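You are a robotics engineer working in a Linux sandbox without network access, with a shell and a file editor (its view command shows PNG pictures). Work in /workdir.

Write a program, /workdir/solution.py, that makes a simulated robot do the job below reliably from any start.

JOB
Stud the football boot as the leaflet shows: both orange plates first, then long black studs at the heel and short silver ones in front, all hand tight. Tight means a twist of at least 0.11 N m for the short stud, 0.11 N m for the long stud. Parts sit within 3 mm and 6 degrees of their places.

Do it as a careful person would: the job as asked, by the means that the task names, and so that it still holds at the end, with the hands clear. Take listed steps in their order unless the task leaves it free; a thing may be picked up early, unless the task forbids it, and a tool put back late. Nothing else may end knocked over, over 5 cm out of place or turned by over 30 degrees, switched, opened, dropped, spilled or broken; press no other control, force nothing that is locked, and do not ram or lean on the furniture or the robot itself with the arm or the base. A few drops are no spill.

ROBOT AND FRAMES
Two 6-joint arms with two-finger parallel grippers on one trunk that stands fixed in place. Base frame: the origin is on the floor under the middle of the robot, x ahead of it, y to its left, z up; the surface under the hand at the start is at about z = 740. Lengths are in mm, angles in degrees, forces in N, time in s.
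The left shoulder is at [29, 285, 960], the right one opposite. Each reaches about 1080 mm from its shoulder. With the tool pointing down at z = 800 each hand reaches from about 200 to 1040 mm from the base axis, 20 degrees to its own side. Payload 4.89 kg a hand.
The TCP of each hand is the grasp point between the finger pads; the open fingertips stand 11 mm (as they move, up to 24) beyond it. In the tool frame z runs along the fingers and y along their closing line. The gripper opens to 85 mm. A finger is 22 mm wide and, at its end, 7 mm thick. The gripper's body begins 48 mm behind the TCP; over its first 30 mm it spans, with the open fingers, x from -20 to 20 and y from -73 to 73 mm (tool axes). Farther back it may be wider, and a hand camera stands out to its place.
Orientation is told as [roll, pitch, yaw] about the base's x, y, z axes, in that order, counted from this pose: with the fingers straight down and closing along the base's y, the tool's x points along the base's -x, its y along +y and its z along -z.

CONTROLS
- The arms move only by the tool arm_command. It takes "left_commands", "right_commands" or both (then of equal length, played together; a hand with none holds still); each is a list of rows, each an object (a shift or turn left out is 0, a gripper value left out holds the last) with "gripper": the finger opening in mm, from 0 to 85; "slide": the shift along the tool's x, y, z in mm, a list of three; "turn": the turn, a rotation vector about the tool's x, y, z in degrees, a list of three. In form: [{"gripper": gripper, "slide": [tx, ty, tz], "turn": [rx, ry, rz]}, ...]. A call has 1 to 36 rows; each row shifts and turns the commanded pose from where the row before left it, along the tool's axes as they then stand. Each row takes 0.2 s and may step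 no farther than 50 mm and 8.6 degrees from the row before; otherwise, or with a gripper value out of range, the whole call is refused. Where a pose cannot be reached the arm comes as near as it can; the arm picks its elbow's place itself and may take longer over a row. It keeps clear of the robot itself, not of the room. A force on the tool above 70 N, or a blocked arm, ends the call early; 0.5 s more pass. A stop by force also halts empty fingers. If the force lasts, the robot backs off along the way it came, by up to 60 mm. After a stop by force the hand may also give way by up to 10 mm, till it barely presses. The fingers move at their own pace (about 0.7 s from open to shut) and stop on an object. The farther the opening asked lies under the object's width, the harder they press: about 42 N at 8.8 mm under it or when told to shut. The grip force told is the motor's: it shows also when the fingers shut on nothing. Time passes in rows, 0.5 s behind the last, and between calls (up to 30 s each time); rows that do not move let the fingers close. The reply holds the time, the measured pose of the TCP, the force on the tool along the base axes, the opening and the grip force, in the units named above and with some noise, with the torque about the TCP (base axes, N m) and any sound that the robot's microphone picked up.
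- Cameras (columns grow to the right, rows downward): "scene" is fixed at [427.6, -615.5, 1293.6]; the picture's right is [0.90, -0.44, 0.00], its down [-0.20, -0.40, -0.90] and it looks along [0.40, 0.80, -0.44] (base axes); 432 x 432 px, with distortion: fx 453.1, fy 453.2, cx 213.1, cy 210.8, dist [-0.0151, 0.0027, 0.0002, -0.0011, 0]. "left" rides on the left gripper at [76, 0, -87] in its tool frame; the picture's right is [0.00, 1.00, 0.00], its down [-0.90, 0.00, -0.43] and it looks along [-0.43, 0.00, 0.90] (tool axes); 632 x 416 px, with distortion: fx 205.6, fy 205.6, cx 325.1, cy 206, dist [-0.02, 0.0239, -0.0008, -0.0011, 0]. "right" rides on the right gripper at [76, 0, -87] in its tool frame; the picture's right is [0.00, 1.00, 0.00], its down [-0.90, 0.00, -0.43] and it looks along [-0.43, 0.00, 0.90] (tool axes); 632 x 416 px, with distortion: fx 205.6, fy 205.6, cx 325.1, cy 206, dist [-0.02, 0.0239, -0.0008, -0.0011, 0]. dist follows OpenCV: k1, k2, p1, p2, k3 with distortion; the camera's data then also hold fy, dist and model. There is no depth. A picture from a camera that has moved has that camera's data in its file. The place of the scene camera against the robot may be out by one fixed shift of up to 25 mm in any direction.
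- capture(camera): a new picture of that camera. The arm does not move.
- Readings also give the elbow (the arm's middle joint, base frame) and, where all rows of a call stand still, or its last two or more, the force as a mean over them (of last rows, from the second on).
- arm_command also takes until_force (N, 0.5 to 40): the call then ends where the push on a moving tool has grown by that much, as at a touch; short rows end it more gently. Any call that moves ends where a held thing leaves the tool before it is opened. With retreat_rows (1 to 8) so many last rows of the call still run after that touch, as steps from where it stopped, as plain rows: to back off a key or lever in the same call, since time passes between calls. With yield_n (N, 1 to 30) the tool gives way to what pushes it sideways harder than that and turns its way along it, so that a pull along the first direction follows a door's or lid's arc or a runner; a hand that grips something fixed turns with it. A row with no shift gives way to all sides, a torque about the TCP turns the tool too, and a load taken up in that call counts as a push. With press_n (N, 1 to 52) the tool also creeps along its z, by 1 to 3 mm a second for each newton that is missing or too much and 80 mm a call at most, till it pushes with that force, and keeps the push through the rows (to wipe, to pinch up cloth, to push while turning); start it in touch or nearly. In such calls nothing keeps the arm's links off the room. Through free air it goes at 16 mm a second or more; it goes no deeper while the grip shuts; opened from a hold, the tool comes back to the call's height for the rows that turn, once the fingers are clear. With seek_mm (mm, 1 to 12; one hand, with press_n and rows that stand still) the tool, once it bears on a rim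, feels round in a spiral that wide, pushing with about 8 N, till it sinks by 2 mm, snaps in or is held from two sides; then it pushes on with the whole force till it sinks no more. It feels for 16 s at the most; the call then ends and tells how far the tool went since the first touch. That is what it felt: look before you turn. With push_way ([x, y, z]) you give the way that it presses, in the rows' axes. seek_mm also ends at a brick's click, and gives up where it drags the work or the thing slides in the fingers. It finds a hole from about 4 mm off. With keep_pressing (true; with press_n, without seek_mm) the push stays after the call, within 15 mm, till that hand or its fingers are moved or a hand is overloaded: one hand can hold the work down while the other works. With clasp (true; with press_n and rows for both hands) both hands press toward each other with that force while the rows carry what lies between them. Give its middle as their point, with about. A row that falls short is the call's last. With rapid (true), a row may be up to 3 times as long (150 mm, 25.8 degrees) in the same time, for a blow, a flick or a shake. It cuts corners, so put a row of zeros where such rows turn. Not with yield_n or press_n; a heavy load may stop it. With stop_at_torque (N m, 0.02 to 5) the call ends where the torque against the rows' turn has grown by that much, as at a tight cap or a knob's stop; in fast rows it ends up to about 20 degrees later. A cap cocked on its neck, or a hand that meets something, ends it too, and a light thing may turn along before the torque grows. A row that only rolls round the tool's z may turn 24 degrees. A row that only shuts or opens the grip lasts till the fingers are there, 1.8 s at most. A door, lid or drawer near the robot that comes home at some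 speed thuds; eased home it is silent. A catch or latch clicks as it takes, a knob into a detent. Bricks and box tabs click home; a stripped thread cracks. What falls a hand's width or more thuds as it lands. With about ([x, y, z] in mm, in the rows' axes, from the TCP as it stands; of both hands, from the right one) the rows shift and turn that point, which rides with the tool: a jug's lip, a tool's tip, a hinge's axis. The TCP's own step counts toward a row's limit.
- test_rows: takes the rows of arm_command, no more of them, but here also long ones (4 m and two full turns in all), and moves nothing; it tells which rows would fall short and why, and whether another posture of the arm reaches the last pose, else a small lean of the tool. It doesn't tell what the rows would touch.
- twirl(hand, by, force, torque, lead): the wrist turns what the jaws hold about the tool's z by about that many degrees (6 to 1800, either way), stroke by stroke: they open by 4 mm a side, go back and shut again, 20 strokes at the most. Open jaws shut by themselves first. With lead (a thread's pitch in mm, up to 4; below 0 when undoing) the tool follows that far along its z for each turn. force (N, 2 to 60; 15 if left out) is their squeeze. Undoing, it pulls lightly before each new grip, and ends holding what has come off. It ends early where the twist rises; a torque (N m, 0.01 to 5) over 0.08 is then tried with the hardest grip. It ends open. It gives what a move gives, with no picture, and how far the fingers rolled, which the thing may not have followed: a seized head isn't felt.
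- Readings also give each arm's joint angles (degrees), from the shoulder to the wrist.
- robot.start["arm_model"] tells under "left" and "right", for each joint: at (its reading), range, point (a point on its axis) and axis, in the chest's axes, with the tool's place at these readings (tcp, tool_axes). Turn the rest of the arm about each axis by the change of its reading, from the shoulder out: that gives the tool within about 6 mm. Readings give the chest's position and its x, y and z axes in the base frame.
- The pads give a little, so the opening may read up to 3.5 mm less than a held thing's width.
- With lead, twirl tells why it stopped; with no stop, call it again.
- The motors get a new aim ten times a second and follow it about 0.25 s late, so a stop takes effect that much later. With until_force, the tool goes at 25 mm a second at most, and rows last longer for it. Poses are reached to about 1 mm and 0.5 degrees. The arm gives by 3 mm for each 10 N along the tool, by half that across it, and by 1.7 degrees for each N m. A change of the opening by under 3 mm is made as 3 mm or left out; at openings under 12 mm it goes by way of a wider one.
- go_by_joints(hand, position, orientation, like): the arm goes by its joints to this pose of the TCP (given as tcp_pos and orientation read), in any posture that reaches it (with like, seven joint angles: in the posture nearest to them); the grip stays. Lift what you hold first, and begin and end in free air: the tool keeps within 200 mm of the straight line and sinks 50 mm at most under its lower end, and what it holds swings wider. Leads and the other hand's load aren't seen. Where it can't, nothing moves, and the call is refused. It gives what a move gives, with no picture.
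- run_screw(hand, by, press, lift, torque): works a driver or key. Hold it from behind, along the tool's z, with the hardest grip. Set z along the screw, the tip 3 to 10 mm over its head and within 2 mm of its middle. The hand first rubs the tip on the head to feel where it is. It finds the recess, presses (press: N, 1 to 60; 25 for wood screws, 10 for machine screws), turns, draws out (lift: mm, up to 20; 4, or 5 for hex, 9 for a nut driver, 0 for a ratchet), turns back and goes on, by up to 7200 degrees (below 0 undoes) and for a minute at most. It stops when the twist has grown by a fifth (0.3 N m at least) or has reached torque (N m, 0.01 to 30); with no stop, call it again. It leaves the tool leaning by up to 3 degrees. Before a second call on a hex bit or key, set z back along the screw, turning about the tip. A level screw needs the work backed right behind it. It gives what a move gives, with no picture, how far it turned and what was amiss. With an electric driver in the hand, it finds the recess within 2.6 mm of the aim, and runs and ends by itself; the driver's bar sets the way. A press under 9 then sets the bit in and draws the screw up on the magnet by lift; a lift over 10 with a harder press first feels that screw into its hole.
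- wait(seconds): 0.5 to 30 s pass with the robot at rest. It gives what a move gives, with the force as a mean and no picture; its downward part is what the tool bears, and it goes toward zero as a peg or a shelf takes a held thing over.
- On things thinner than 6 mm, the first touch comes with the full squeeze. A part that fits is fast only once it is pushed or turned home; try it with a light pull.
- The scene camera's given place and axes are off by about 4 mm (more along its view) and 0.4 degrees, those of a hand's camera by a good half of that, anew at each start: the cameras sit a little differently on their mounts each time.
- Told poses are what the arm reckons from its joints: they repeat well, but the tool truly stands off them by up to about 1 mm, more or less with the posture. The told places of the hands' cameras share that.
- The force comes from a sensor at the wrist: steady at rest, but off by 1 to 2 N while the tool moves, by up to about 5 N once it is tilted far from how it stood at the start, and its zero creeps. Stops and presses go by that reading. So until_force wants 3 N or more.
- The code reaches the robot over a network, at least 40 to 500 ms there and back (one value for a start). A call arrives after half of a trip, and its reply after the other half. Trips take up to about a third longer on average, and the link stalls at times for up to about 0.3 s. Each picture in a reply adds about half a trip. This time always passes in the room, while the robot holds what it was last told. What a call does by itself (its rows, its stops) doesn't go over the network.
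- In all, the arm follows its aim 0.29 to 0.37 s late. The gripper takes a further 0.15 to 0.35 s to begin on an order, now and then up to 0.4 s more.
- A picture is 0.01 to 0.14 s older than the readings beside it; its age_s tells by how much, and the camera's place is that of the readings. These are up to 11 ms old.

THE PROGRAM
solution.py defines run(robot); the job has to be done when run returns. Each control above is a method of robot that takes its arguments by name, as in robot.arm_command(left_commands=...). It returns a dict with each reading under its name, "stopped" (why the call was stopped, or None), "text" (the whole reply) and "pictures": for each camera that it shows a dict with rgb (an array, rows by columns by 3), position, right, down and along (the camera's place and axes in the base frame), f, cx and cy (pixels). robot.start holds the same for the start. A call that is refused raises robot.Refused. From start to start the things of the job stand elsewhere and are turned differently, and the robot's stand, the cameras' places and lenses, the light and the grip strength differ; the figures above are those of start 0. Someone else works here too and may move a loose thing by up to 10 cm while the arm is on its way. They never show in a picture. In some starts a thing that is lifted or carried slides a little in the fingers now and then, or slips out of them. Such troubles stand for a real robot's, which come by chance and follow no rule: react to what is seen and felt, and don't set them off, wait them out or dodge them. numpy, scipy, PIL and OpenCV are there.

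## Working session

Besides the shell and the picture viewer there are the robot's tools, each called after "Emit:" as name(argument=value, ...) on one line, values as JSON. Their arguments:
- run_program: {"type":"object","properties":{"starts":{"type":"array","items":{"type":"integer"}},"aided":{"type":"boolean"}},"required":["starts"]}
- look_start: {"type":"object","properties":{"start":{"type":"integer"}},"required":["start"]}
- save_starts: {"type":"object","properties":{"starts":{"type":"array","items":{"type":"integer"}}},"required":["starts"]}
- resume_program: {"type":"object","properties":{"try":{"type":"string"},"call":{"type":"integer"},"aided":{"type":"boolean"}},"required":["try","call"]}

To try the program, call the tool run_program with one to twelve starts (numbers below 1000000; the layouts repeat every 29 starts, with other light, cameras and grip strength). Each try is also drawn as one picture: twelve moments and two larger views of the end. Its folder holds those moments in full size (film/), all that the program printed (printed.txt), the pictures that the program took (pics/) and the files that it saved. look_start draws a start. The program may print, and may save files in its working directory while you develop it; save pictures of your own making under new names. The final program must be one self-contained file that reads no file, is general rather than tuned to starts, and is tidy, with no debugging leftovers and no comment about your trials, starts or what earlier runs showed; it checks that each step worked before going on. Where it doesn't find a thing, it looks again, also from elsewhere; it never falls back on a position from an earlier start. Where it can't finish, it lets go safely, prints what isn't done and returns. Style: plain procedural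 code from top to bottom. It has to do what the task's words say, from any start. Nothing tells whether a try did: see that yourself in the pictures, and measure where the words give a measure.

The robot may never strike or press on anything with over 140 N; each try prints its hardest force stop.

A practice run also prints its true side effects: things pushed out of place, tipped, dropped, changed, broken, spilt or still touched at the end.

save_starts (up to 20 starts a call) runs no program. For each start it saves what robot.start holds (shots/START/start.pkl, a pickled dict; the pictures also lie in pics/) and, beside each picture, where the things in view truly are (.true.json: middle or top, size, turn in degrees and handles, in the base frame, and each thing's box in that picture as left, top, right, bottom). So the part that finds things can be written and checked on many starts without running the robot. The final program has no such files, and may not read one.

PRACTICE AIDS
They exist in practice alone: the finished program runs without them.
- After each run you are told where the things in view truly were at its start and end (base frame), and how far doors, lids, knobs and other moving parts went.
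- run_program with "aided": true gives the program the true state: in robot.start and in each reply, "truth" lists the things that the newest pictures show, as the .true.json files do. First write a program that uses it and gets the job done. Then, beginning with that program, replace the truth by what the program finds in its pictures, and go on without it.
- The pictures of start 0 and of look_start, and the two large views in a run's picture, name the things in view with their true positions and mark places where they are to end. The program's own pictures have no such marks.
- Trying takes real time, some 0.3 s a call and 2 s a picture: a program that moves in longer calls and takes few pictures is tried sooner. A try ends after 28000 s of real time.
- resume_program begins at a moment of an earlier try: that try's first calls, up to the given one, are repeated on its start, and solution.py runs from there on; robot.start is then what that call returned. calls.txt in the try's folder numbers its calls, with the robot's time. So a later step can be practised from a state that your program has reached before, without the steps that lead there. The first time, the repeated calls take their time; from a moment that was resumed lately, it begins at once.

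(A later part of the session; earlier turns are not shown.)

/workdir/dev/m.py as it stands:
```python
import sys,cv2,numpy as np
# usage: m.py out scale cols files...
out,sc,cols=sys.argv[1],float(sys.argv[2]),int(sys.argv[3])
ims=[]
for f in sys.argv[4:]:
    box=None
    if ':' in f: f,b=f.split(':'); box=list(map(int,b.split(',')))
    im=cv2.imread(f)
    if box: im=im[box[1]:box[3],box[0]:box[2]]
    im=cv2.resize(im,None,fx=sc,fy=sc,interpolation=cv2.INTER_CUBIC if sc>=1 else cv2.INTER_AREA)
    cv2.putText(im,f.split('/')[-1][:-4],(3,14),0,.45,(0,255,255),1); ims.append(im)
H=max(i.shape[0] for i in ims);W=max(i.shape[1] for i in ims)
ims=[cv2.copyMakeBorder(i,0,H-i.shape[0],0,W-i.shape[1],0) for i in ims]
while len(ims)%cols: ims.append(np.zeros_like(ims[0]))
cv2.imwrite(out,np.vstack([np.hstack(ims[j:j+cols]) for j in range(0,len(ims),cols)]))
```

Emit:
run_program(starts=[191,192,193,194,195,196,197,198,199,200,201,202])

```text
start 191: the program ran to its end; ended at 1614 s after 729 calls; force stops 0; side effects: none; picture: runs/049_start191/film.png
truly, at the start (base frame, mm): forefoot plate middle [707.0, 316.0, 768.0], turned -115.0 degrees; heel plate middle [800.0, 273.0, 762.0], turned -115.0 degrees; short stud middle [796.0, -55.0, 765.0], turned -117.0 degrees; short stud middle [750.0, -144.0, 765.0], turned -117.0 degrees; short stud middle [906.0, -111.0, 749.0], turned -149.0 degrees; short stud middle [821.0, -124.0, 765.0], turned -117.0 degrees; long stud middle [773.0, -99.0, 768.0], turned -117.0 degrees; long stud middle [798.0, -169.0, 768.0], turned -117.0 degrees; stud holder middle [797.0, -112.0, 750.0], turned -117.0 degrees
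truly, at the end (base frame, mm): forefoot plate middle [871.0, 23.0, 898.0], turned -90.0 degrees; heel plate middle [875.0, 167.0, 892.0], turned -90.0 degrees; short stud middle [845.0, 53.0, 900.0], turned -164.0 degrees; short stud middle [846.0, -5.0, 900.0], turned -162.0 degrees; short stud middle [892.0, -5.0, 900.0], turned 36.0 degrees; short stud middle [899.0, 53.0, 900.0], turned -176.0 degrees; long stud middle [854.0, 168.0, 903.0], turned -148.0 degrees; long stud middle [894.0, 168.0, 903.0], turned -152.0 degrees
The short stud in socket 3 bears 0.23 N m.
The short stud in socket 4 bears 0.18 N m.
The short stud in socket 5 bears 0.20 N m.
The short stud for socket 6: stopped in row 14 (right hand): the held thing left the tool; the commanded pose is now the measured one.
The short stud in socket 6 bears 0.18 N m.
The long stud in socket 1 bears 0.21 N m.
The long stud in socket 2 bears 0.20 N m.
Both plates are on and all six studs are tight.

start 192: the program ran to its end; ended at 1329 s after 599 calls; force stops 0; side effects: none; picture: runs/049_start192/film.png
truly, at the start (base frame, mm): forefoot plate middle [729.0, 305.0, 768.0], turned -106.0 degrees; heel plate middle [828.0, 277.0, 762.0], turned -106.0 degrees; short stud middle [750.0, -189.0, 765.0], turned -99.0 degrees; short stud middle [735.0, -288.0, 765.0], turned -99.0 degrees; short stud middle [843.0, -187.0, 750.0], turned -165.0 degrees; short stud middle [796.0, -247.0, 765.0], turned -99.0 degrees; long stud middle [742.0, -238.0, 768.0], turned -99.0 degrees; long stud middle [788.0, -296.0, 768.0], turned -99.0 degrees; stud holder middle [769.0, -243.0, 750.0], turned -99.0 degrees; plate rest middle [772.0, 293.0, 750.0], turned -106.0 degrees
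truly, at the end (base frame, mm): forefoot plate middle [836.0, -13.0, 898.0], turned -90.0 degrees; heel plate middle [838.0, 133.0, 892.0], turned -90.0 degrees; short stud middle [857.0, -41.0, 900.0], turned -141.0 degrees; short stud middle [811.0, -41.0, 900.0], turned -129.0 degrees; short stud middle [864.0, 17.0, 900.0], turned 160.0 degrees; short stud middle [810.0, 17.0, 900.0], turned -110.0 degrees; long stud middle [819.0, 132.0, 903.0], turned -124.0 degrees; long stud middle [859.0, 132.0, 903.0], turned -109.0 degrees
The short stud in socket 3 bears 0.22 N m.
The short stud in socket 4 bears 0.18 N m.
The short stud in socket 5 bears 0.21 N m.
The short stud in socket 6 bears 0.17 N m.
The long stud in socket 1 bears 0.15 N m.
The long stud in socket 2 bears 0.17 N m.
Both plates are on and all six studs are tight.

start 193: the program ran to its end; ended at 1479 s after 666 calls; force stops 0; side effects: none; picture: runs/049_start193/film.png
truly, at the start (base frame, mm): forefoot plate middle [781.0, 266.0, 768.0], turned -69.0 degrees; heel plate middle [877.0, 304.0, 762.0], turned -69.0 degrees; short stud middle [730.0, -157.0, 765.0], turned -54.0 degrees; short stud middle [789.0, -238.0, 765.0], turned -54.0 degrees; short stud middle [767.0, -80.0, 750.0], turned -90.0 degrees; short stud middle [803.0, -166.0, 765.0], turned -54.0 degrees; long stud middle [759.0, -198.0, 768.0], turned -54.0 degrees; long stud middle [833.0, -206.0, 768.0], turned -54.0 degrees; plate rest middle [822.0, 283.0, 750.0], turned -69.0 degrees
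truly, at the end (base frame, mm): forefoot plate middle [871.0, -48.0, 898.0], turned -90.0 degrees; heel plate middle [874.0, 97.0, 892.0], turned -90.0 degrees; short stud middle [892.0, -76.0, 900.0], turned -94.0 degrees; short stud middle [845.0, -18.0, 900.0], turned -89.0 degrees; short stud middle [899.0, -18.0, 900.0], turned -78.0 degrees; short stud middle [846.0, -76.0, 900.0], turned -98.0 degrees; long stud middle [894.0, 97.0, 903.0], turned -95.0 degrees; long stud middle [854.0, 97.0, 903.0], turned -74.0 degrees; rail rest middle [377.0, 719.0, 749.0], turned -45.0 degrees
The short stud in socket 3 bears 0.21 N m.
The short stud in socket 4 bears 0.17 N m.
The short stud in socket 5 bears 0.21 N m.
The short stud in socket 6 bears 0.17 N m.
The long stud in socket 1 bears 0.20 N m.
The long stud in socket 2 bears 0.21 N m.
Both plates are on and all six studs are tight.

start 194: the program ran to its end; ended at 1520 s after 706 calls; force stops 0; side effects: none; picture: runs/049_start194/film.png
truly, at the start (base frame, mm): forefoot plate middle [683.0, 234.0, 768.0], turned -113.0 degrees; heel plate middle [778.0, 195.0, 762.0], turned -113.0 degrees; short stud middle [731.0, -222.0, 765.0], turned -122.0 degrees; short stud middle [678.0, -307.0, 765.0], turned -122.0 degrees; short stud middle [777.0, -251.0, 765.0], turned -122.0 degrees; short stud middle [750.0, -294.0, 765.0], turned -122.0 degrees; long stud middle [704.0, -265.0, 768.0], turned -122.0 degrees; long stud middle [723.0, -336.0, 768.0], turned -122.0 degrees; plate rest middle [724.0, 218.0, 750.0], turned -113.0 degrees; stud holder middle [727.0, -279.0, 750.0], turned -122.0 degrees
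truly, at the end (base frame, mm): forefoot plate middle [836.0, -83.0, 898.0], turned -90.0 degrees; heel plate middle [838.0, 62.0, 892.0], turned -90.0 degrees; short stud middle [864.0, -53.0, 900.0], turned -172.0 degrees; short stud middle [857.0, -111.0, 900.0], turned -128.0 degrees; short stud middle [810.0, -53.0, 900.0], turned -137.0 degrees; short stud middle [811.0, -111.0, 900.0], turned -179.0 degrees; long stud middle [819.0, 62.0, 903.0], turned -142.0 degrees; long stud middle [859.0, 62.0, 903.0], turned -139.0 degrees; rail rest middle [342.0, 684.0, 749.0], turned -45.0 degrees
The short stud in socket 3 bears 0.24 N m.
The short stud for socket 4: stopped in row 12 (right hand): the held thing left the tool; the commanded pose is now the measured one.
The short stud for socket 4: stopped in row 10 (right hand): the held thing left the tool; the commanded pose is now the measured one.
The short stud in socket 4 bears 0.21 N m.
The short stud for socket 5: stopped in row 31 (right hand): the held thing left the tool; the commanded pose is now the measured one.
The short stud for socket 5: stopped in row 11 (right hand): the held thing left the tool; the commanded pose is now the measured one.
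The short stud in socket 5 bears 0.22 N m.
The short stud in socket 6 bears 0.22 N m.
The long stud in socket 1 bears 0.19 N m.
The long stud in socket 2 bears 0.19 N m.
Both plates are on and all six studs are tight.

start 195: the program ran to its end; ended at 1597 s after 695 calls; force stops 0; side effects: none; picture: runs/049_start195/film.png
truly, at the start (base frame, mm): forefoot plate middle [729.0, 417.0, 768.0], turned -96.0 degrees; heel plate middle [831.0, 407.0, 762.0], turned -96.0 degrees; short stud middle [656.0, -1.0, 765.0], turned -72.0 degrees; short stud middle [687.0, -96.0, 765.0], turned -72.0 degrees; short stud middle [905.0, -3.0, 750.0], turned 153.0 degrees; short stud middle [723.0, -32.0, 765.0], turned -72.0 degrees; long stud middle [672.0, -49.0, 768.0], turned -72.0 degrees; long stud middle [738.0, -80.0, 768.0], turned -72.0 degrees; stud holder middle [697.0, -41.0, 750.0], turned -72.0 degrees
truly, at the end (base frame, mm): forefoot plate middle [836.0, 129.0, 898.0], turned -90.0 degrees; heel plate middle [839.0, 274.0, 892.0], turned -90.0 degrees; short stud middle [811.0, 101.0, 900.0], turned -111.0 degrees; short stud middle [857.0, 101.0, 900.0], turned -107.0 degrees; short stud middle [864.0, 159.0, 900.0], turned 43.0 degrees; short stud middle [810.0, 159.0, 900.0], turned -109.0 degrees; long stud middle [859.0, 274.0, 903.0], turned -95.0 degrees; long stud middle [819.0, 274.0, 903.0], turned -94.0 degrees
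The heel plate: stopped in row 15 (left hand): the held thing left the tool; the commanded pose is now the measured one.
The heel plate: it is no longer where it was seen.
The heel plate: it is no longer where it was seen.
The heel plate: it is no longer where it was seen.
The heel plate: it is no longer where it was seen.
The heel plate: it is no longer where it was seen.
The heel plate: it is no longer where it was seen.
The heel plate: it is no longer where it was seen.
The heel plate: it is no longer where it was seen.
The heel plate: it is no longer where it was seen.
The heel plate: it is no longer where it was seen.
The heel plate: it is no longer where it was seen.
The heel plate: it is no longer where it was seen.
The heel plate: it is no longer where it was seen.
The heel plate: it is no longer where it was seen.
The short stud in socket 3 bears 0.20 N m.
The short stud in socket 4 bears 0.19 N m.
The short stud in socket 5 bears 0.22 N m.
The short stud in socket 6 bears 0.21 N m.
The long stud in socket 1 bears 0.17 N m.
The long stud in socket 2 bears 0.20 N m.
Both plates are on and all six studs are tight.

start 196: the program ran to its end; ended at 1183 s after 536 calls; force stops 0; side effects: none; picture: runs/049_start196/film.png
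truly, at the start (base frame, mm): forefoot plate middle [797.0, 260.0, 768.0], turned -84.0 degrees; heel plate middle [899.0, 272.0, 762.0], turned -84.0 degrees; short stud middle [707.0, -212.0, 765.0], turned -74.0 degrees; short stud middle [734.0, -308.0, 765.0], turned -74.0 degrees; short stud middle [867.0, -181.0, 750.0], turned -145.0 degrees; short stud middle [773.0, -245.0, 765.0], turned -74.0 degrees; long stud middle [720.0, -260.0, 768.0], turned -74.0 degrees; long stud middle [786.0, -294.0, 768.0], turned -74.0 degrees; plate rest middle [842.0, 266.0, 750.0], turned -84.0 degrees
truly, at the end (base frame, mm): forefoot plate middle [800.0, -47.0, 898.0], turned -90.0 degrees; heel plate middle [803.0, 97.0, 892.0], turned -90.0 degrees; short stud middle [828.0, -18.0, 900.0], turned -115.0 degrees; short stud middle [821.0, -76.0, 900.0], turned -112.0 degrees; short stud middle [775.0, -76.0, 900.0], turned -171.0 degrees; short stud middle [774.0, -18.0, 900.0], turned -87.0 degrees; long stud middle [783.0, 97.0, 903.0], turned -99.0 degrees; long stud middle [823.0, 97.0, 903.0], turned -87.0 degrees
The short stud in socket 3 bears 0.20 N m.
The short stud in socket 4 bears 0.23 N m.
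The short stud in socket 5 bears 0.22 N m.
The short stud in socket 6 bears 0.23 N m.
The long stud in socket 1 bears 0.19 N m.
The long stud in socket 2 bears 0.17 N m.
Both plates are on and all six studs are tight.

start 197: the program ran to its end; ended at 1180 s after 539 calls; force stops 0; side effects: none; picture: runs/049_start197/film.png
truly, at the start (base frame, mm): forefoot plate middle [679.0, 292.0, 768.0], turned -66.0 degrees; heel plate middle [772.0, 334.0, 762.0], turned -66.0 degrees; short stud middle [826.0, -97.0, 765.0], turned -100.0 degrees; short stud middle [809.0, -195.0, 765.0], turned -100.0 degrees; short stud middle [879.0, -106.0, 765.0], turned -100.0 degrees; short stud middle [871.0, -155.0, 765.0], turned -100.0 degrees; long stud middle [817.0, -146.0, 768.0], turned -100.0 degrees; long stud middle [862.0, -204.0, 768.0], turned -100.0 degrees
truly, at the end (base frame, mm): forefoot plate middle [800.0, 23.0, 898.0], turned -90.0 degrees; heel plate middle [803.0, 168.0, 892.0], turned -90.0 degrees; short stud middle [821.0, -5.0, 900.0], turned 177.0 degrees; short stud middle [774.0, 53.0, 900.0], turned -113.0 degrees; short stud middle [775.0, -5.0, 900.0], turned -126.0 degrees; short stud middle [828.0, 53.0, 900.0], turned -131.0 degrees; long stud middle [823.0, 168.0, 903.0], turned -133.0 degrees; long stud middle [783.0, 168.0, 903.0], turned -117.0 degrees
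The short stud in socket 3 bears 0.22 N m.
The short stud in socket 4 bears 0.20 N m.
The short stud in socket 5 bears 0.22 N m.
The short stud in socket 6 bears 0.23 N m.
The long stud in socket 1 bears 0.19 N m.
The long stud in socket 2 bears 0.19 N m.
Both plates are on and all six studs are tight.

start 198: the program ran to its end; ended at 1129 s after 543 calls; force stops 0; side effects: none; picture: runs/049_start198/film.png
truly, at the start (base frame, mm): forefoot plate middle [813.0, 174.0, 768.0], turned -66.0 degrees; heel plate middle [907.0, 216.0, 762.0], turned -66.0 degrees; short stud middle [817.0, -282.0, 765.0], turned -111.0 degrees; short stud middle [781.0, -375.0, 765.0], turned -111.0 degrees; short stud middle [867.0, -301.0, 765.0], turned -111.0 degrees; short stud middle [849.0, -348.0, 765.0], turned -111.0 degrees; long stud middle [799.0, -328.0, 768.0], turned -111.0 degrees; long stud middle [831.0, -394.0, 768.0], turned -111.0 degrees
truly, at the end (base frame, mm): forefoot plate middle [836.0, -83.0, 898.0], turned -90.0 degrees; heel plate middle [839.0, 62.0, 892.0], turned -90.0 degrees; short stud middle [810.0, -53.0, 900.0], turned -147.0 degrees; short stud middle [857.0, -111.0, 900.0], turned 162.0 degrees; short stud middle [864.0, -53.0, 900.0], turned -147.0 degrees; short stud middle [811.0, -111.0, 900.0], turned -143.0 degrees; long stud middle [859.0, 62.0, 903.0], turned -133.0 degrees; long stud middle [819.0, 62.0, 903.0], turned -117.0 degrees
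The short stud in socket 3 bears 0.23 N m.
The short stud in socket 4 bears 0.24 N m.
The short stud in socket 5 bears 0.24 N m.
The short stud in socket 6 bears 0.22 N m.
The long stud in socket 1 bears 0.20 N m.
The long stud in socket 2 bears 0.21 N m.
Both plates are on and all six studs are tight.

start 199: the program ran to its end; ended at 1506 s after 583 calls; force stops 0; side effects: none; picture: runs/049_start199/film.png
truly, at the start (base frame, mm): forefoot plate middle [799.0, 499.0, 768.0], turned -87.0 degrees; heel plate middle [901.0, 505.0, 762.0], turned -87.0 degrees; short stud middle [708.0, 17.0, 765.0], turned -68.0 degrees; short stud middle [745.0, -76.0, 765.0], turned -68.0 degrees; short stud middle [897.0, 107.0, 750.0], turned -22.0 degrees; short stud middle [777.0, -10.0, 765.0], turned -68.0 degrees; long stud middle [727.0, -30.0, 768.0], turned -68.0 degrees; long stud middle [795.0, -56.0, 768.0], turned -68.0 degrees; stud holder middle [752.0, -20.0, 750.0], turned -68.0 degrees
truly, at the end (base frame, mm): forefoot plate middle [837.0, 200.0, 898.0], turned -90.0 degrees; heel plate middle [838.0, 344.0, 892.0], turned -90.0 degrees; short stud middle [810.0, 229.0, 900.0], turned -104.0 degrees; short stud middle [857.0, 171.0, 900.0], turned -101.0 degrees; short stud middle [811.0, 171.0, 900.0], turned -111.0 degrees; short stud middle [864.0, 229.0, 900.0], turned -103.0 degrees; long stud middle [859.0, 344.0, 903.0], turned -90.0 degrees; long stud middle [819.0, 344.0, 903.0], turned -89.0 degrees
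The heel plate: stopped in row 16 (left hand): the held thing left the tool; the commanded pose is now the measured one.
The heel plate: the fingers missed it.
The short stud in socket 3 bears 0.21 N m.
The short stud in socket 4 bears 0.21 N m.
The short stud in socket 5 bears 0.21 N m.
The short stud in socket 6 bears 0.21 N m.
The long stud in socket 1 bears 0.17 N m.
The long stud in socket 2 bears 0.16 N m.
Both plates are on and all six studs are tight.

start 200: the program ran to its end; ended at 1495 s after 608 calls; force stops 0; side effects: none; picture: runs/049_start200/film.png
truly, at the start (base frame, mm): forefoot plate middle [750.0, 287.0, 768.0], turned -54.0 degrees; heel plate middle [832.0, 348.0, 762.0], turned -54.0 degrees; short stud middle [682.0, -183.0, 765.0], turned -64.0 degrees; short stud middle [725.0, -273.0, 765.0], turned -64.0 degrees; short stud middle [748.0, -121.0, 750.0], turned -177.0 degrees; short stud middle [752.0, -204.0, 765.0], turned -64.0 degrees; long stud middle [704.0, -228.0, 768.0], turned -64.0 degrees; long stud middle [774.0, -249.0, 768.0], turned -64.0 degrees; stud holder middle [728.0, -216.0, 750.0], turned -64.0 degrees
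truly, at the end (base frame, mm): forefoot plate middle [837.0, -12.0, 898.0], turned -90.0 degrees; heel plate middle [839.0, 133.0, 892.0], turned -90.0 degrees; short stud middle [864.0, 17.0, 900.0], turned -95.0 degrees; short stud middle [811.0, -41.0, 900.0], turned -100.0 degrees; short stud middle [857.0, -41.0, 900.0], turned -124.0 degrees; short stud middle [810.0, 17.0, 900.0], turned -102.0 degrees; long stud middle [819.0, 132.0, 903.0], turned -88.0 degrees; long stud middle [859.0, 132.0, 903.0], turned -97.0 degrees
The short stud in socket 3 bears 0.21 N m.
The short stud in socket 4 bears 0.18 N m.
The short stud in socket 5 bears 0.23 N m.
The short stud in socket 6 bears 0.23 N m.
The long stud in socket 1 bears 0.19 N m.
The long stud in socket 2 bears 0.20 N m.
Both plates are on and all six studs are tight.

start 201: the program ran to its end; ended at 1171 s after 543 calls; force stops 0; side effects: none; picture: runs/049_start201/film.png
truly, at the start (base frame, mm): forefoot plate middle [688.0, 270.0, 768.0], turned -98.0 degrees; heel plate middle [790.0, 256.0, 762.0], turned -98.0 degrees; short stud middle [698.0, -199.0, 765.0], turned -79.0 degrees; short stud middle [716.0, -297.0, 765.0], turned -79.0 degrees; short stud middle [751.0, -189.0, 765.0], turned -79.0 degrees; short stud middle [760.0, -238.0, 765.0], turned -79.0 degrees; long stud middle [707.0, -248.0, 768.0], turned -79.0 degrees; long stud middle [769.0, -287.0, 768.0], turned -79.0 degrees; stud holder middle [733.0, -243.0, 750.0], turned -79.0 degrees; plate rest middle [732.0, 265.0, 750.0], turned -98.0 degrees
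truly, at the end (base frame, mm): forefoot plate middle [801.0, -48.0, 898.0], turned -90.0 degrees; heel plate middle [803.0, 97.0, 892.0], turned -90.0 degrees; short stud middle [821.0, -76.0, 900.0], turned -91.0 degrees; short stud middle [775.0, -76.0, 900.0], turned -113.0 degrees; short stud middle [828.0, -18.0, 900.0], turned -120.0 degrees; short stud middle [774.0, -18.0, 900.0], turned -171.0 degrees; long stud middle [783.0, 97.0, 903.0], turned -162.0 degrees; long stud middle [823.0, 97.0, 903.0], turned -95.0 degrees
The short stud in socket 3 bears 0.23 N m.
The short stud in socket 4 bears 0.23 N m.
The short stud in socket 5 bears 0.22 N m.
The short stud in socket 6 bears 0.23 N m.
The long stud in socket 1 bears 0.17 N m.
The long stud in socket 2 bears 0.22 N m.
Both plates are on and all six studs are tight.

start 202: the program ran to its end; ended at 1622 s after 775 calls; force stops 0; side effects: none; picture: runs/049_start202/film.png
truly, at the start (base frame, mm): forefoot plate middle [667.0, 265.0, 768.0], turned -103.0 degrees; heel plate middle [767.0, 243.0, 762.0], turned -103.0 degrees; short stud middle [752.0, -191.0, 765.0], turned -94.0 degrees; short stud middle [744.0, -290.0, 765.0], turned -94.0 degrees; short stud middle [843.0, -179.0, 750.0], turned -135.0 degrees; short stud middle [802.0, -245.0, 765.0], turned -94.0 degrees; long stud middle [748.0, -241.0, 768.0], turned -94.0 degrees; long stud middle [798.0, -295.0, 768.0], turned -94.0 degrees
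truly, at the end (base frame, mm): forefoot plate middle [836.0, -12.0, 898.0], turned -90.0 degrees; heel plate middle [839.0, 133.0, 892.0], turned -90.0 degrees; short stud middle [857.0, -41.0, 900.0], turned -113.0 degrees; short stud middle [864.0, 17.0, 900.0], turned -120.0 degrees; short stud middle [811.0, -41.0, 900.0], turned -178.0 degrees; short stud middle [810.0, 17.0, 900.0], turned -130.0 degrees; long stud middle [819.0, 132.0, 903.0], turned -120.0 degrees; long stud middle [859.0, 132.0, 903.0], turned 180.0 degrees
The short stud in socket 3 bears 0.23 N m.
The short stud in socket 4 bears 0.20 N m.
The short stud in socket 5 bears 0.22 N m.
The short stud in socket 6 bears 0.22 N m.
The long stud in socket 1 bears 0.19 N m.
The long stud for socket 2: stopped in row 5 (right hand): the held thing left the tool; the commanded pose is now the measured one.
The long stud for socket 2: stopped in row 3 (right hand): the held thing left the tool; the commanded pose is now the measured one.
The long stud for socket 2: stopped in row 3 (right hand): the held thing left the tool; the commanded pose is now the measured one.
The long stud for socket 2: stopped in row 15 (right hand): the held thing left the tool; the commanded pose is now the measured one.
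The long stud for socket 2: it does not meet its socket.
The long stud in socket 2 bears 0.20 N m.
Both plates are on and all six studs are tight.
```

View /workdir/runs/049_start195/film.png

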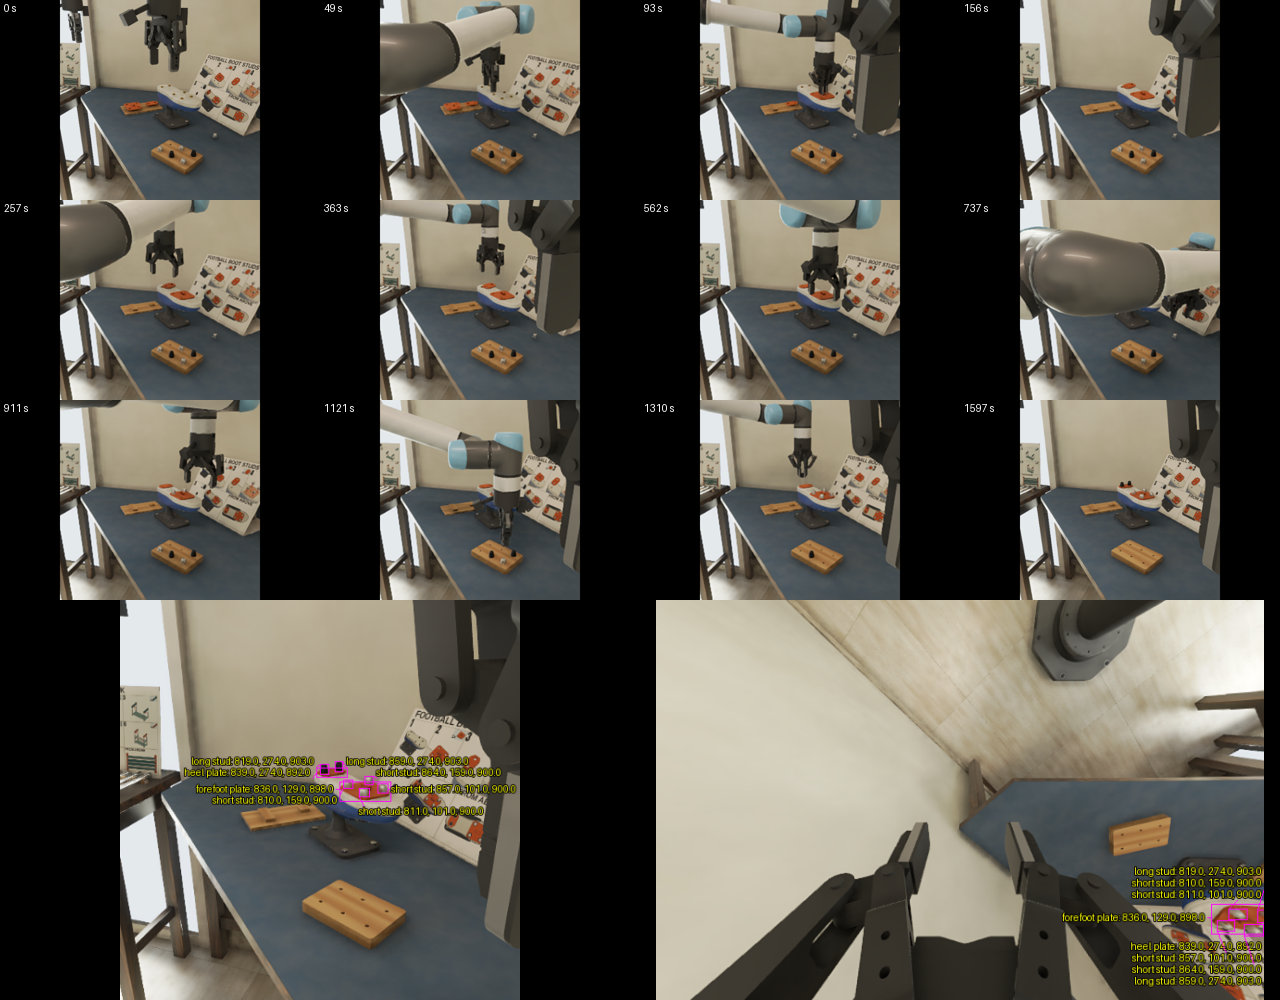

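```bash
cd /workdir; cat src/35_plates_seen.py src/65_plates.py; ls runs/049_start195/pics | tr '\n' ' ' | cut -c1-2500
```

```text
# ---------------------------------------------------------------- seeing plates
# A plate's pose is that of the middle of its underside.

def plate_edges(name):
    """Points along a plate's outline and holes, and normals that point away from its material."""
    outline, ring = at_height(PLATES[name]["outline"], 0), circle(1.0, 16)
    points = [np.append(hole, 0) + 6.1 * ring for hole in PLATES[name]["holes"]]
    normals = [-ring] * len(points)
    for start, end in zip(outline, np.roll(outline, -1, 0)):
        count = int(np.linalg.norm(end - start) / 3)
        points.append(np.linspace(start, end, count + 2)[1:-1])
        normals.append(np.tile(np.cross(unit(end - start), UP), (count, 1)))
    return np.vstack(points), np.vstack(normals)


def fit_plate(views, name, pose, steps):
    """Refine a plate's pose on its edges; also gives how well the views confirm them.
    A sixth step lets the plate tip sideways as well."""
    points, normals = plate_edges(name)
    tops = points + PLATE_THICKNESS * UP
    reds = [(view["rgb"][..., 0] - view["rgb"][..., 1]) / blur(view["rgb"][..., 0] + 20, 12) for view in views]

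    def score(rows, width):
        poses, tip = rows[:, :5], Rotation.from_euler("x", rows[:, 5:], degrees=True).as_matrix()
        low, high = placed(points @ tip, poses), placed(tops @ tip, poses)
        outward = placed(normals @ tip, poses * [0, 0, 0, 1, 1])
        total, count = 0, 10
        for view, red, weight in zip(views, blurred, weights):
            edges = np.where(((view["position"] - low) * outward).sum(-1, keepdims=True) < 0, high, low)
            pixels = project(view, edges)
            across = width * unit(project(view, edges + 0.1 * outward) - pixels + 1e-9)
            total = total + (sample(red, pixels - across) - sample(red, pixels + across)) @ weight
            count += weight.sum()
        return total / count

    row, steps = np.append(pose, 0), np.append(steps, 0)[:6]
    for width, scale, halvings in ((3.0, 1.0, 2), (1.2, 0.25, 3)):
        blurred = [blur(red, width / 2) for red in reds]
        weights = [sample(past_hand(view), project(view, placed(tops, row[:5]))) for view in views]
        reach = 2 if scale == 1 and not steps[5] else 1
        row, quality = climb(lambda rows: score(rows, width), row, scale * steps, reach, halvings)
    return row[:5], quality


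def locate_plate(view, name, rough, doubt):
    """A resting plate's pose in a view, and how well it shows. It is taken to lie flat on
    the nearest surface where that is within this doubt about its height."""
    pose, quality = fit_plate([view], name, rough, [1.5, 1.5, 2, 2, 4, 4])
    level = min((TABLE, BOARD, SOLE, MOUTH), key=lambda level: abs(level - pose[2]))
    log("   plate", name, r1(rough), r1(pose), r1(quality, 2))
    if abs(pose[2] - level) < doubt and abs(pose[4]) < 2 * doubt:
        pose = fit_plate([view], name, np.append(pose[:2], [level, pose[3], 0]), [1.5, 1.5, 0, 2, 0, 4])[0]
    return pose, quality


def shows_rib(view, plate):
    """Whether the light and shade of its rib show in the middle of the forefoot plate."""
    points = placed(lattice(20, 1.0) + (PLATE_THICKNESS + RIB_HEIGHT / 2) * UP, plate)
    light = np.log(sample(blur(view["rgb"].sum(2), 0.7), project(view, points)) + 1).reshape(41, 41)
    return (blur(light, 1) - blur(light, 4))[4:-4, 7:-7].std() > 0.016


def plate_spots(view, name):
    """For each level, the pose in which the plate's shape best fits the orange in a view; the best comes first."""
    step, spots = 2.0, []
    orange = np.clip((tints(view)[0] - 0.34) / 0.22, 0, 1)
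    for level in (BOARD, TABLE, SOLE):
        visible = past_hand(view) if level == SOLE else past_boot(view)
        image, points = from_above(view, orange * visible, level + PLATE_THICKNESS, step, 70)
        fits = []
        for yaw in range(0, 360 // len(PLATES[name]["yaws"]), 10):
            outline = placed(at_height(PLATES[name]["outline"], 0), [0, 0, 0, yaw, 0])[:, 1::-1] / step + 34
            inside = cv2.fillConvexPoly(np.zeros((69, 69), np.float32), outline.round().astype(np.int32), 1)
            outside = cv2.dilate(inside, np.ones((3, 3), np.uint8), iterations=4) - inside
            inside -= cv2.erode(inside, np.ones((3, 3), np.uint8), iterations=4)
            match = cv2.filter2D(image, -1, inside / inside.sum() - outside / outside.sum())
            place = points[np.unravel_index(match.argmax(), match.shape)]
            fits.append((match.max(), np.append(place[:2], [level, STATE["boot"][3] + yaw, 0])))
        spots.append(max(fits, key=lambda fit: fit[0]))
    return [pose for match, pose in sorted(spots, key=lambda spot: -spot[0]) if match > 0.55]


# ---------------------------------------------------------------- fitting the plates

def plate_seats(hand, name):
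    """The poses in which a plate sits on the boot."""
    boot = STATE["boots"][hand]
    middle = placed(at_height([PLATES[name]["place"]], SOLE), boot)[0]
    return [np.append(middle, [boot[3] + yaw, 0]) for yaw in PLATES[name]["yaws"]]


def way_to_seat(hold, plate, cloud):
    """The seat that a plate in this pose can be brought to with the least turn, and the hand's way there; or None."""
    for seat in sorted(plate_seats(hold["hand"], hold["name"]), key=lambda seat: abs(wrap(seat[3] - plate[3]))):
        way = way_in(hold["hand"], shifted(carrying(hold, seat), 2 * UP), OPENING[hold["name"]], cloud)
        if way:
            return seat, way
    return None


def plate_holds(name, plate, leans, cloud):
    """The holds on a resting plate that a hand can get to: the cost, the hold, the plate's pose and the way there."""
    for hand, yaw, lean in itertools.product(HANDS, (plate[3], plate[3] + 180), leans):
        offset = pad_offset(name, 4.0 * np.sign(lean), (lean, -PLATES[name]["ledge"] - 0.8))
        pose = holding(plate[:3], wrap(yaw, ahead_at(hand, plate)), lean, offset)
        way = way_in(hand, shifted(pose, 1.5 * UP), OPENING[name], cloud)
        if way:
            cost = abs(lean - leans[0]) + 0.02 * abs(posture(hand, pose)["roll"])
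            yield cost + 3 * (hand != STATE["overview"]["hand"]), hold_of(hand, name, pose, plate), plate, way


def take_plate(choices):
    """Take and lift a plate by the cheapest of these holds."""
    _, hold, plate, way = min(choices, key=lambda choice: choice[0])
    log("   plan", hold, r1(plate))
    take(hold, plate, plate, way, fixed_cloud())
    lift(hold["hand"])


def holds_for_seat(name, plate):
    """The holds on an upright plate. They cost more if they are crosswise, swing it round, or do not reach the boot."""
    cloud, choices = fixed_cloud(), []
    for grip, turn, extra in ((name, 0, 0), (name + " crosswise", 90, 20)):
        for cost, hold, part, way in plate_holds(grip, plate + [0, 0, 0, turn, 0], PLATE_LEANS, cloud):
            plan = way_to_seat(hold, part, cloud)
            detour = 50 * (abs(wrap(plan[0][3] - part[3])) > 90) if plan else 150
            choices.append((cost + extra + detour, hold, part, way))
    return choices


def round_plate(views, plate):
    """Points on everything near a resting plate but itself."""
    cloud = surroundings(views, plate)
    return np.vstack([fixed_cloud(), cloud[distance(cloud.T, plate) > 68]])


def draw_out(name, plate):
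    """Press the shut fingertips on a plate that no hand can grip, and draw it some way toward the open table."""
    rim = placed(at_height(PLATES[name]["outline"], 0), plate)
    middle, cloud = rim.mean(0), round_plate([STATE["overview"]], rim.mean(0))
    tops = middle + 0.55 * (rim - middle) + PLATE_THICKNESS * UP
    obstacles = KDTree(cloud[(cloud[:, 2] > middle[2]) & (cloud[:, 2] < BOARD + 70), :2])

    def cost(shift):
        passed = np.vstack([rim + share * shift for share in (0.3, 0.6, 1.0)])
        return 200 * (obstacles.query(passed[:, :2])[0] < 7).mean() + distance(middle + shift, on_boot(OPEN_TABLE)[0])

    for shift, lean, top, hand, turn in itertools.product(sorted(circle(45, 16), key=cost)[:4], DRAWING_LEANS, tops,
                                                          HANDS, sorted(range(-160, 161, 20), key=abs)):
        tip = np.array([11 * np.sign(lean), 0, fingertip(0)])
        pose = holding(top - shift / 9, ahead_at(hand, top) + turn, lean, tip)
        way = lane_is_clear(hand, pose, shift, 0, cloud) and way_in(hand, shifted(pose, 6 * UP), 0, cloud)
        if way:
            log("   draw", hand, r1(pose), r1(shift))
            STATE["failed"][hand].append(pose)
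            travel(hand, way + [shifted(pose, 6 * UP)], 0)
            if feel(hand, (TABLE - top[2] - 6) * UP):
                start = aim(hand)
                play(hand, [start] * 2 + between(start, shifted(start, shift), 2, 1), **pressing(start, DRAWING_PRESS))
                take_measured_as_aim(hand)
            STATE["last_seen"] = middle + shift
            return
    raise Trouble("neither hand can get at it")


def turn_over(plate):
    """Take the upside-down forefoot plate by its sides, coming in low over its front edge, and tip it over.
    Where no hand can come in low, take it from above and lay it where one can."""
    name, overview = "forefoot upside down", STATE["overview"]
    views = close_views(overview["hand"], plate[:3], fixed_cloud()) + [overview]
    part = fit_plate(views, name, shifted(plate, SIDE_GRIP * heading(plate[3])), [1.5, 1.5, 2, 2, 4, 4])[0]
    part, cloud = part * [1, 1, 1, 1, 0], round_plate(views, plate)
    log("   upside down", r1(part))
    low = [choice for choice in plate_holds(name, part, (-52, -44), cloud) if not choice[1]["reverse"]]
    choices = low or list(plate_holds(name, part, PLATE_LEANS, fixed_cloud()))
    if choices:
        take_plate(choices)
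        set_down()
    else:
        draw_out(name, part)


def is_seated(view, name):
    for seat in plate_seats(view["hand"], name):
        pose, quality = fit_plate([view], name, seat, [1.5, 1.5, 1.5, 2, 0])
        log("   seated?", r1(pose - seat, 2), r1(quality, 2))
        if quality > 0.12 and distance(pose, seat) < 2.6 and -4 < pose[2] - SOLE < 3 and abs(pose[3] - seat[3]) < 4:
            return True
    return False


def measure_held_plate():
    """Measure how the plate sits in the fingers now."""
    hand, name = STATE["hold"]["hand"], STATE["hold"]["name"]
    pose, quality = fit_plate([look(hand)], name, held_pose(STATE["hold"]), [1.5, 1.5, 1.5, 2, 2])
    log("   held", name, r1(pose - held_pose(STATE["hold"]), 2), r1(quality, 2))
    if quality < 0.11 or not grips(hand, name):
        raise Trouble("it no longer sits properly in the fingers")
    hold = hold_of(hand, name, measured_pose(hand), pose)
    slid, swung = hold["offset"] - STATE["hold"]["offset"], hold["angle"] - STATE["hold"]["angle"]
    if np.linalg.norm(slid) > 1.5 or abs(swung) > 2:
        STATE["hold"] = hold


def seat_plate():
    """Lower the held plate over its bosses till it rests on the sole; False if the hand can't get there."""
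    hand, name = STATE["hold"]["hand"], STATE["hold"]["name"]
    plan = way_to_seat(STATE["hold"], held_pose(STATE["hold"]), fixed_cloud())
    if not plan:
        return False
    seat, way = plan
    travel(hand, way)
    for nudge in NUDGES:
        measure_held_plate()
        pose = carrying(STATE["hold"], shifted(seat, np.append(1.4 * nudge, 9)))
        arrive(hand, pose)
        touched = feel(hand, -13 * UP)
        if touched and SOLE + 1.5 < held_pose(STATE["hold"])[2] < SOLE + 3.5:
            feel(hand, -6 * UP, 8.0)
        log("   touch", touched, r1(held_pose(STATE["hold"]) - seat, 2))
        if touched and held_pose(STATE["hold"])[2] < SOLE + 2.4:
            let_go(hand, OPENING[name])
            return True
        move(hand, pose, step=5)
    raise Trouble("it does not go down over its bosses")


def fit_plate_to_boot(name):
    """One round of work on a plate; True once a picture shows it seated."""
    plate = find_plate(name)
    if is_seated(STATE["overview"], name):
        return True
    if name == "forefoot" and not shows_rib(STATE["overview"], plate):
        turn_over(plate)
        return False
    choices = holds_for_seat(name, plate)
    if not choices:
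        draw_out(name, plate)
        return False
    take_plate(choices)
    hand = STATE["hold"]["hand"]
    if not seat_plate():
        set_down()
        return False
    seat = STATE["last_seen"] = plate_seats(hand, name)[0]
    above = np.append(seat[:2], [950, aim(hand)[3], 0])
    if not is_seated(look_from(hand, shifted(above, 30 * heading(above[3]))), name):
        raise Trouble("the picture does not show it seated")
    return True
000_left.json 000_left.png 000_right.json 000_right.png 000_scene.json 000_scene.png 005_left.json 005_left.png 009_left.json 009_left.png 013_left.json 013_left.png 016_left.json 016_left.png 020_left.json 020_left.png 026_right.json 026_right.png 030_right.json 030_right.png 034_right.json 034_right.png 037_right.json 037_right.png 042_left.json 042_left.png 049_left.json 049_left.png 058_left.json 058_left.png 068_left.json 068_left.png 072_left.json 072_left.png 078_left.json 078_left.png 093_right.json 093_right.png 098_left.json 098_left.png 104_right.json 104_right.png 109_left.json 109_left.png 115_right.json 115_right.png 120_left.json 120_left.png 126_right.json 126_right.png 132_left.json 132_left.png 138_right.json 138_right.png 143_left.json 143_left.png 149_right.json 149_right.png 153_left.json 153_left.png 159_right.json 159_right.png 164_left.json 164_left.png 170_right.json 170_right.png 174_left.json 174_left.png 180_right.json 180_right.png 185_left.json 185_left.png 190_right.json 190_right.png 196_left.json 196_left.png 201_right.json 201_right.png 206_left.json 206_left.png 212_right.json 212_right.png 216_left.json 216_left.png 222_right.json 222_right.png 233_right.json 233_right.png 239_left.json 239_left.png 244_right.json 244_right.png 249_left.json 249_left.png 255_right.json 255_right.png 259_left.json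 259_left.png 267_left.json 267_left.png 273_left.json 273_left.png 277_right.json 277_right.png 283_right.json 283_right.png 287_right.json 287_right.png 294_left.json 294_left.png 358_right.json 358_right.png 364_right.json 364_right.png 369_right.json 369_right.png 375_left.json 375_left.png 440_right.json 440_right.png 445_right.json 445_right.png 449_right.json 449_right.png 455_left.json 455_left.png 525_right.json 525_right.png 530_right.json 530_right.png 534_right.json 534_right.png 541_left.json 541_left.png 605_right.json 605_right.png 610_right.json 610_right.png 614_right.json 614_right.png 620_left.json 620_left.png 683_right.json 683_right.png 688_right.json 688_right.png 692_right.json 692_right.png 699_left.json 699_left.png 
```

```bash
cd /workdir; P=runs/049_start195/pics; python3 dev/m.py v/a.png 1 2 $P/093_right.png $P/098_left.png $P/104_right.png $P/109_left.png $P/244_right.png $P/249_left.png $P/259_left.png $P/267_left.png; cat $P/098_left.json | head -c 600
```

```text
{"position": [781.6, 241.9, 1029.7], "right": [-0.3088, 0.9511, 0.0023], "down": [0.8583, 0.2776, 0.4315], "along": [0.4098, 0.1353, -0.902], "f": 205.6, "cx": 325.1, "cy": 206.0, "fy": 205.6, "dist": [-0.02, 0.0239, -0.0008, -0.0011, 0], "model": "radial", "age_s": 0.113}
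```

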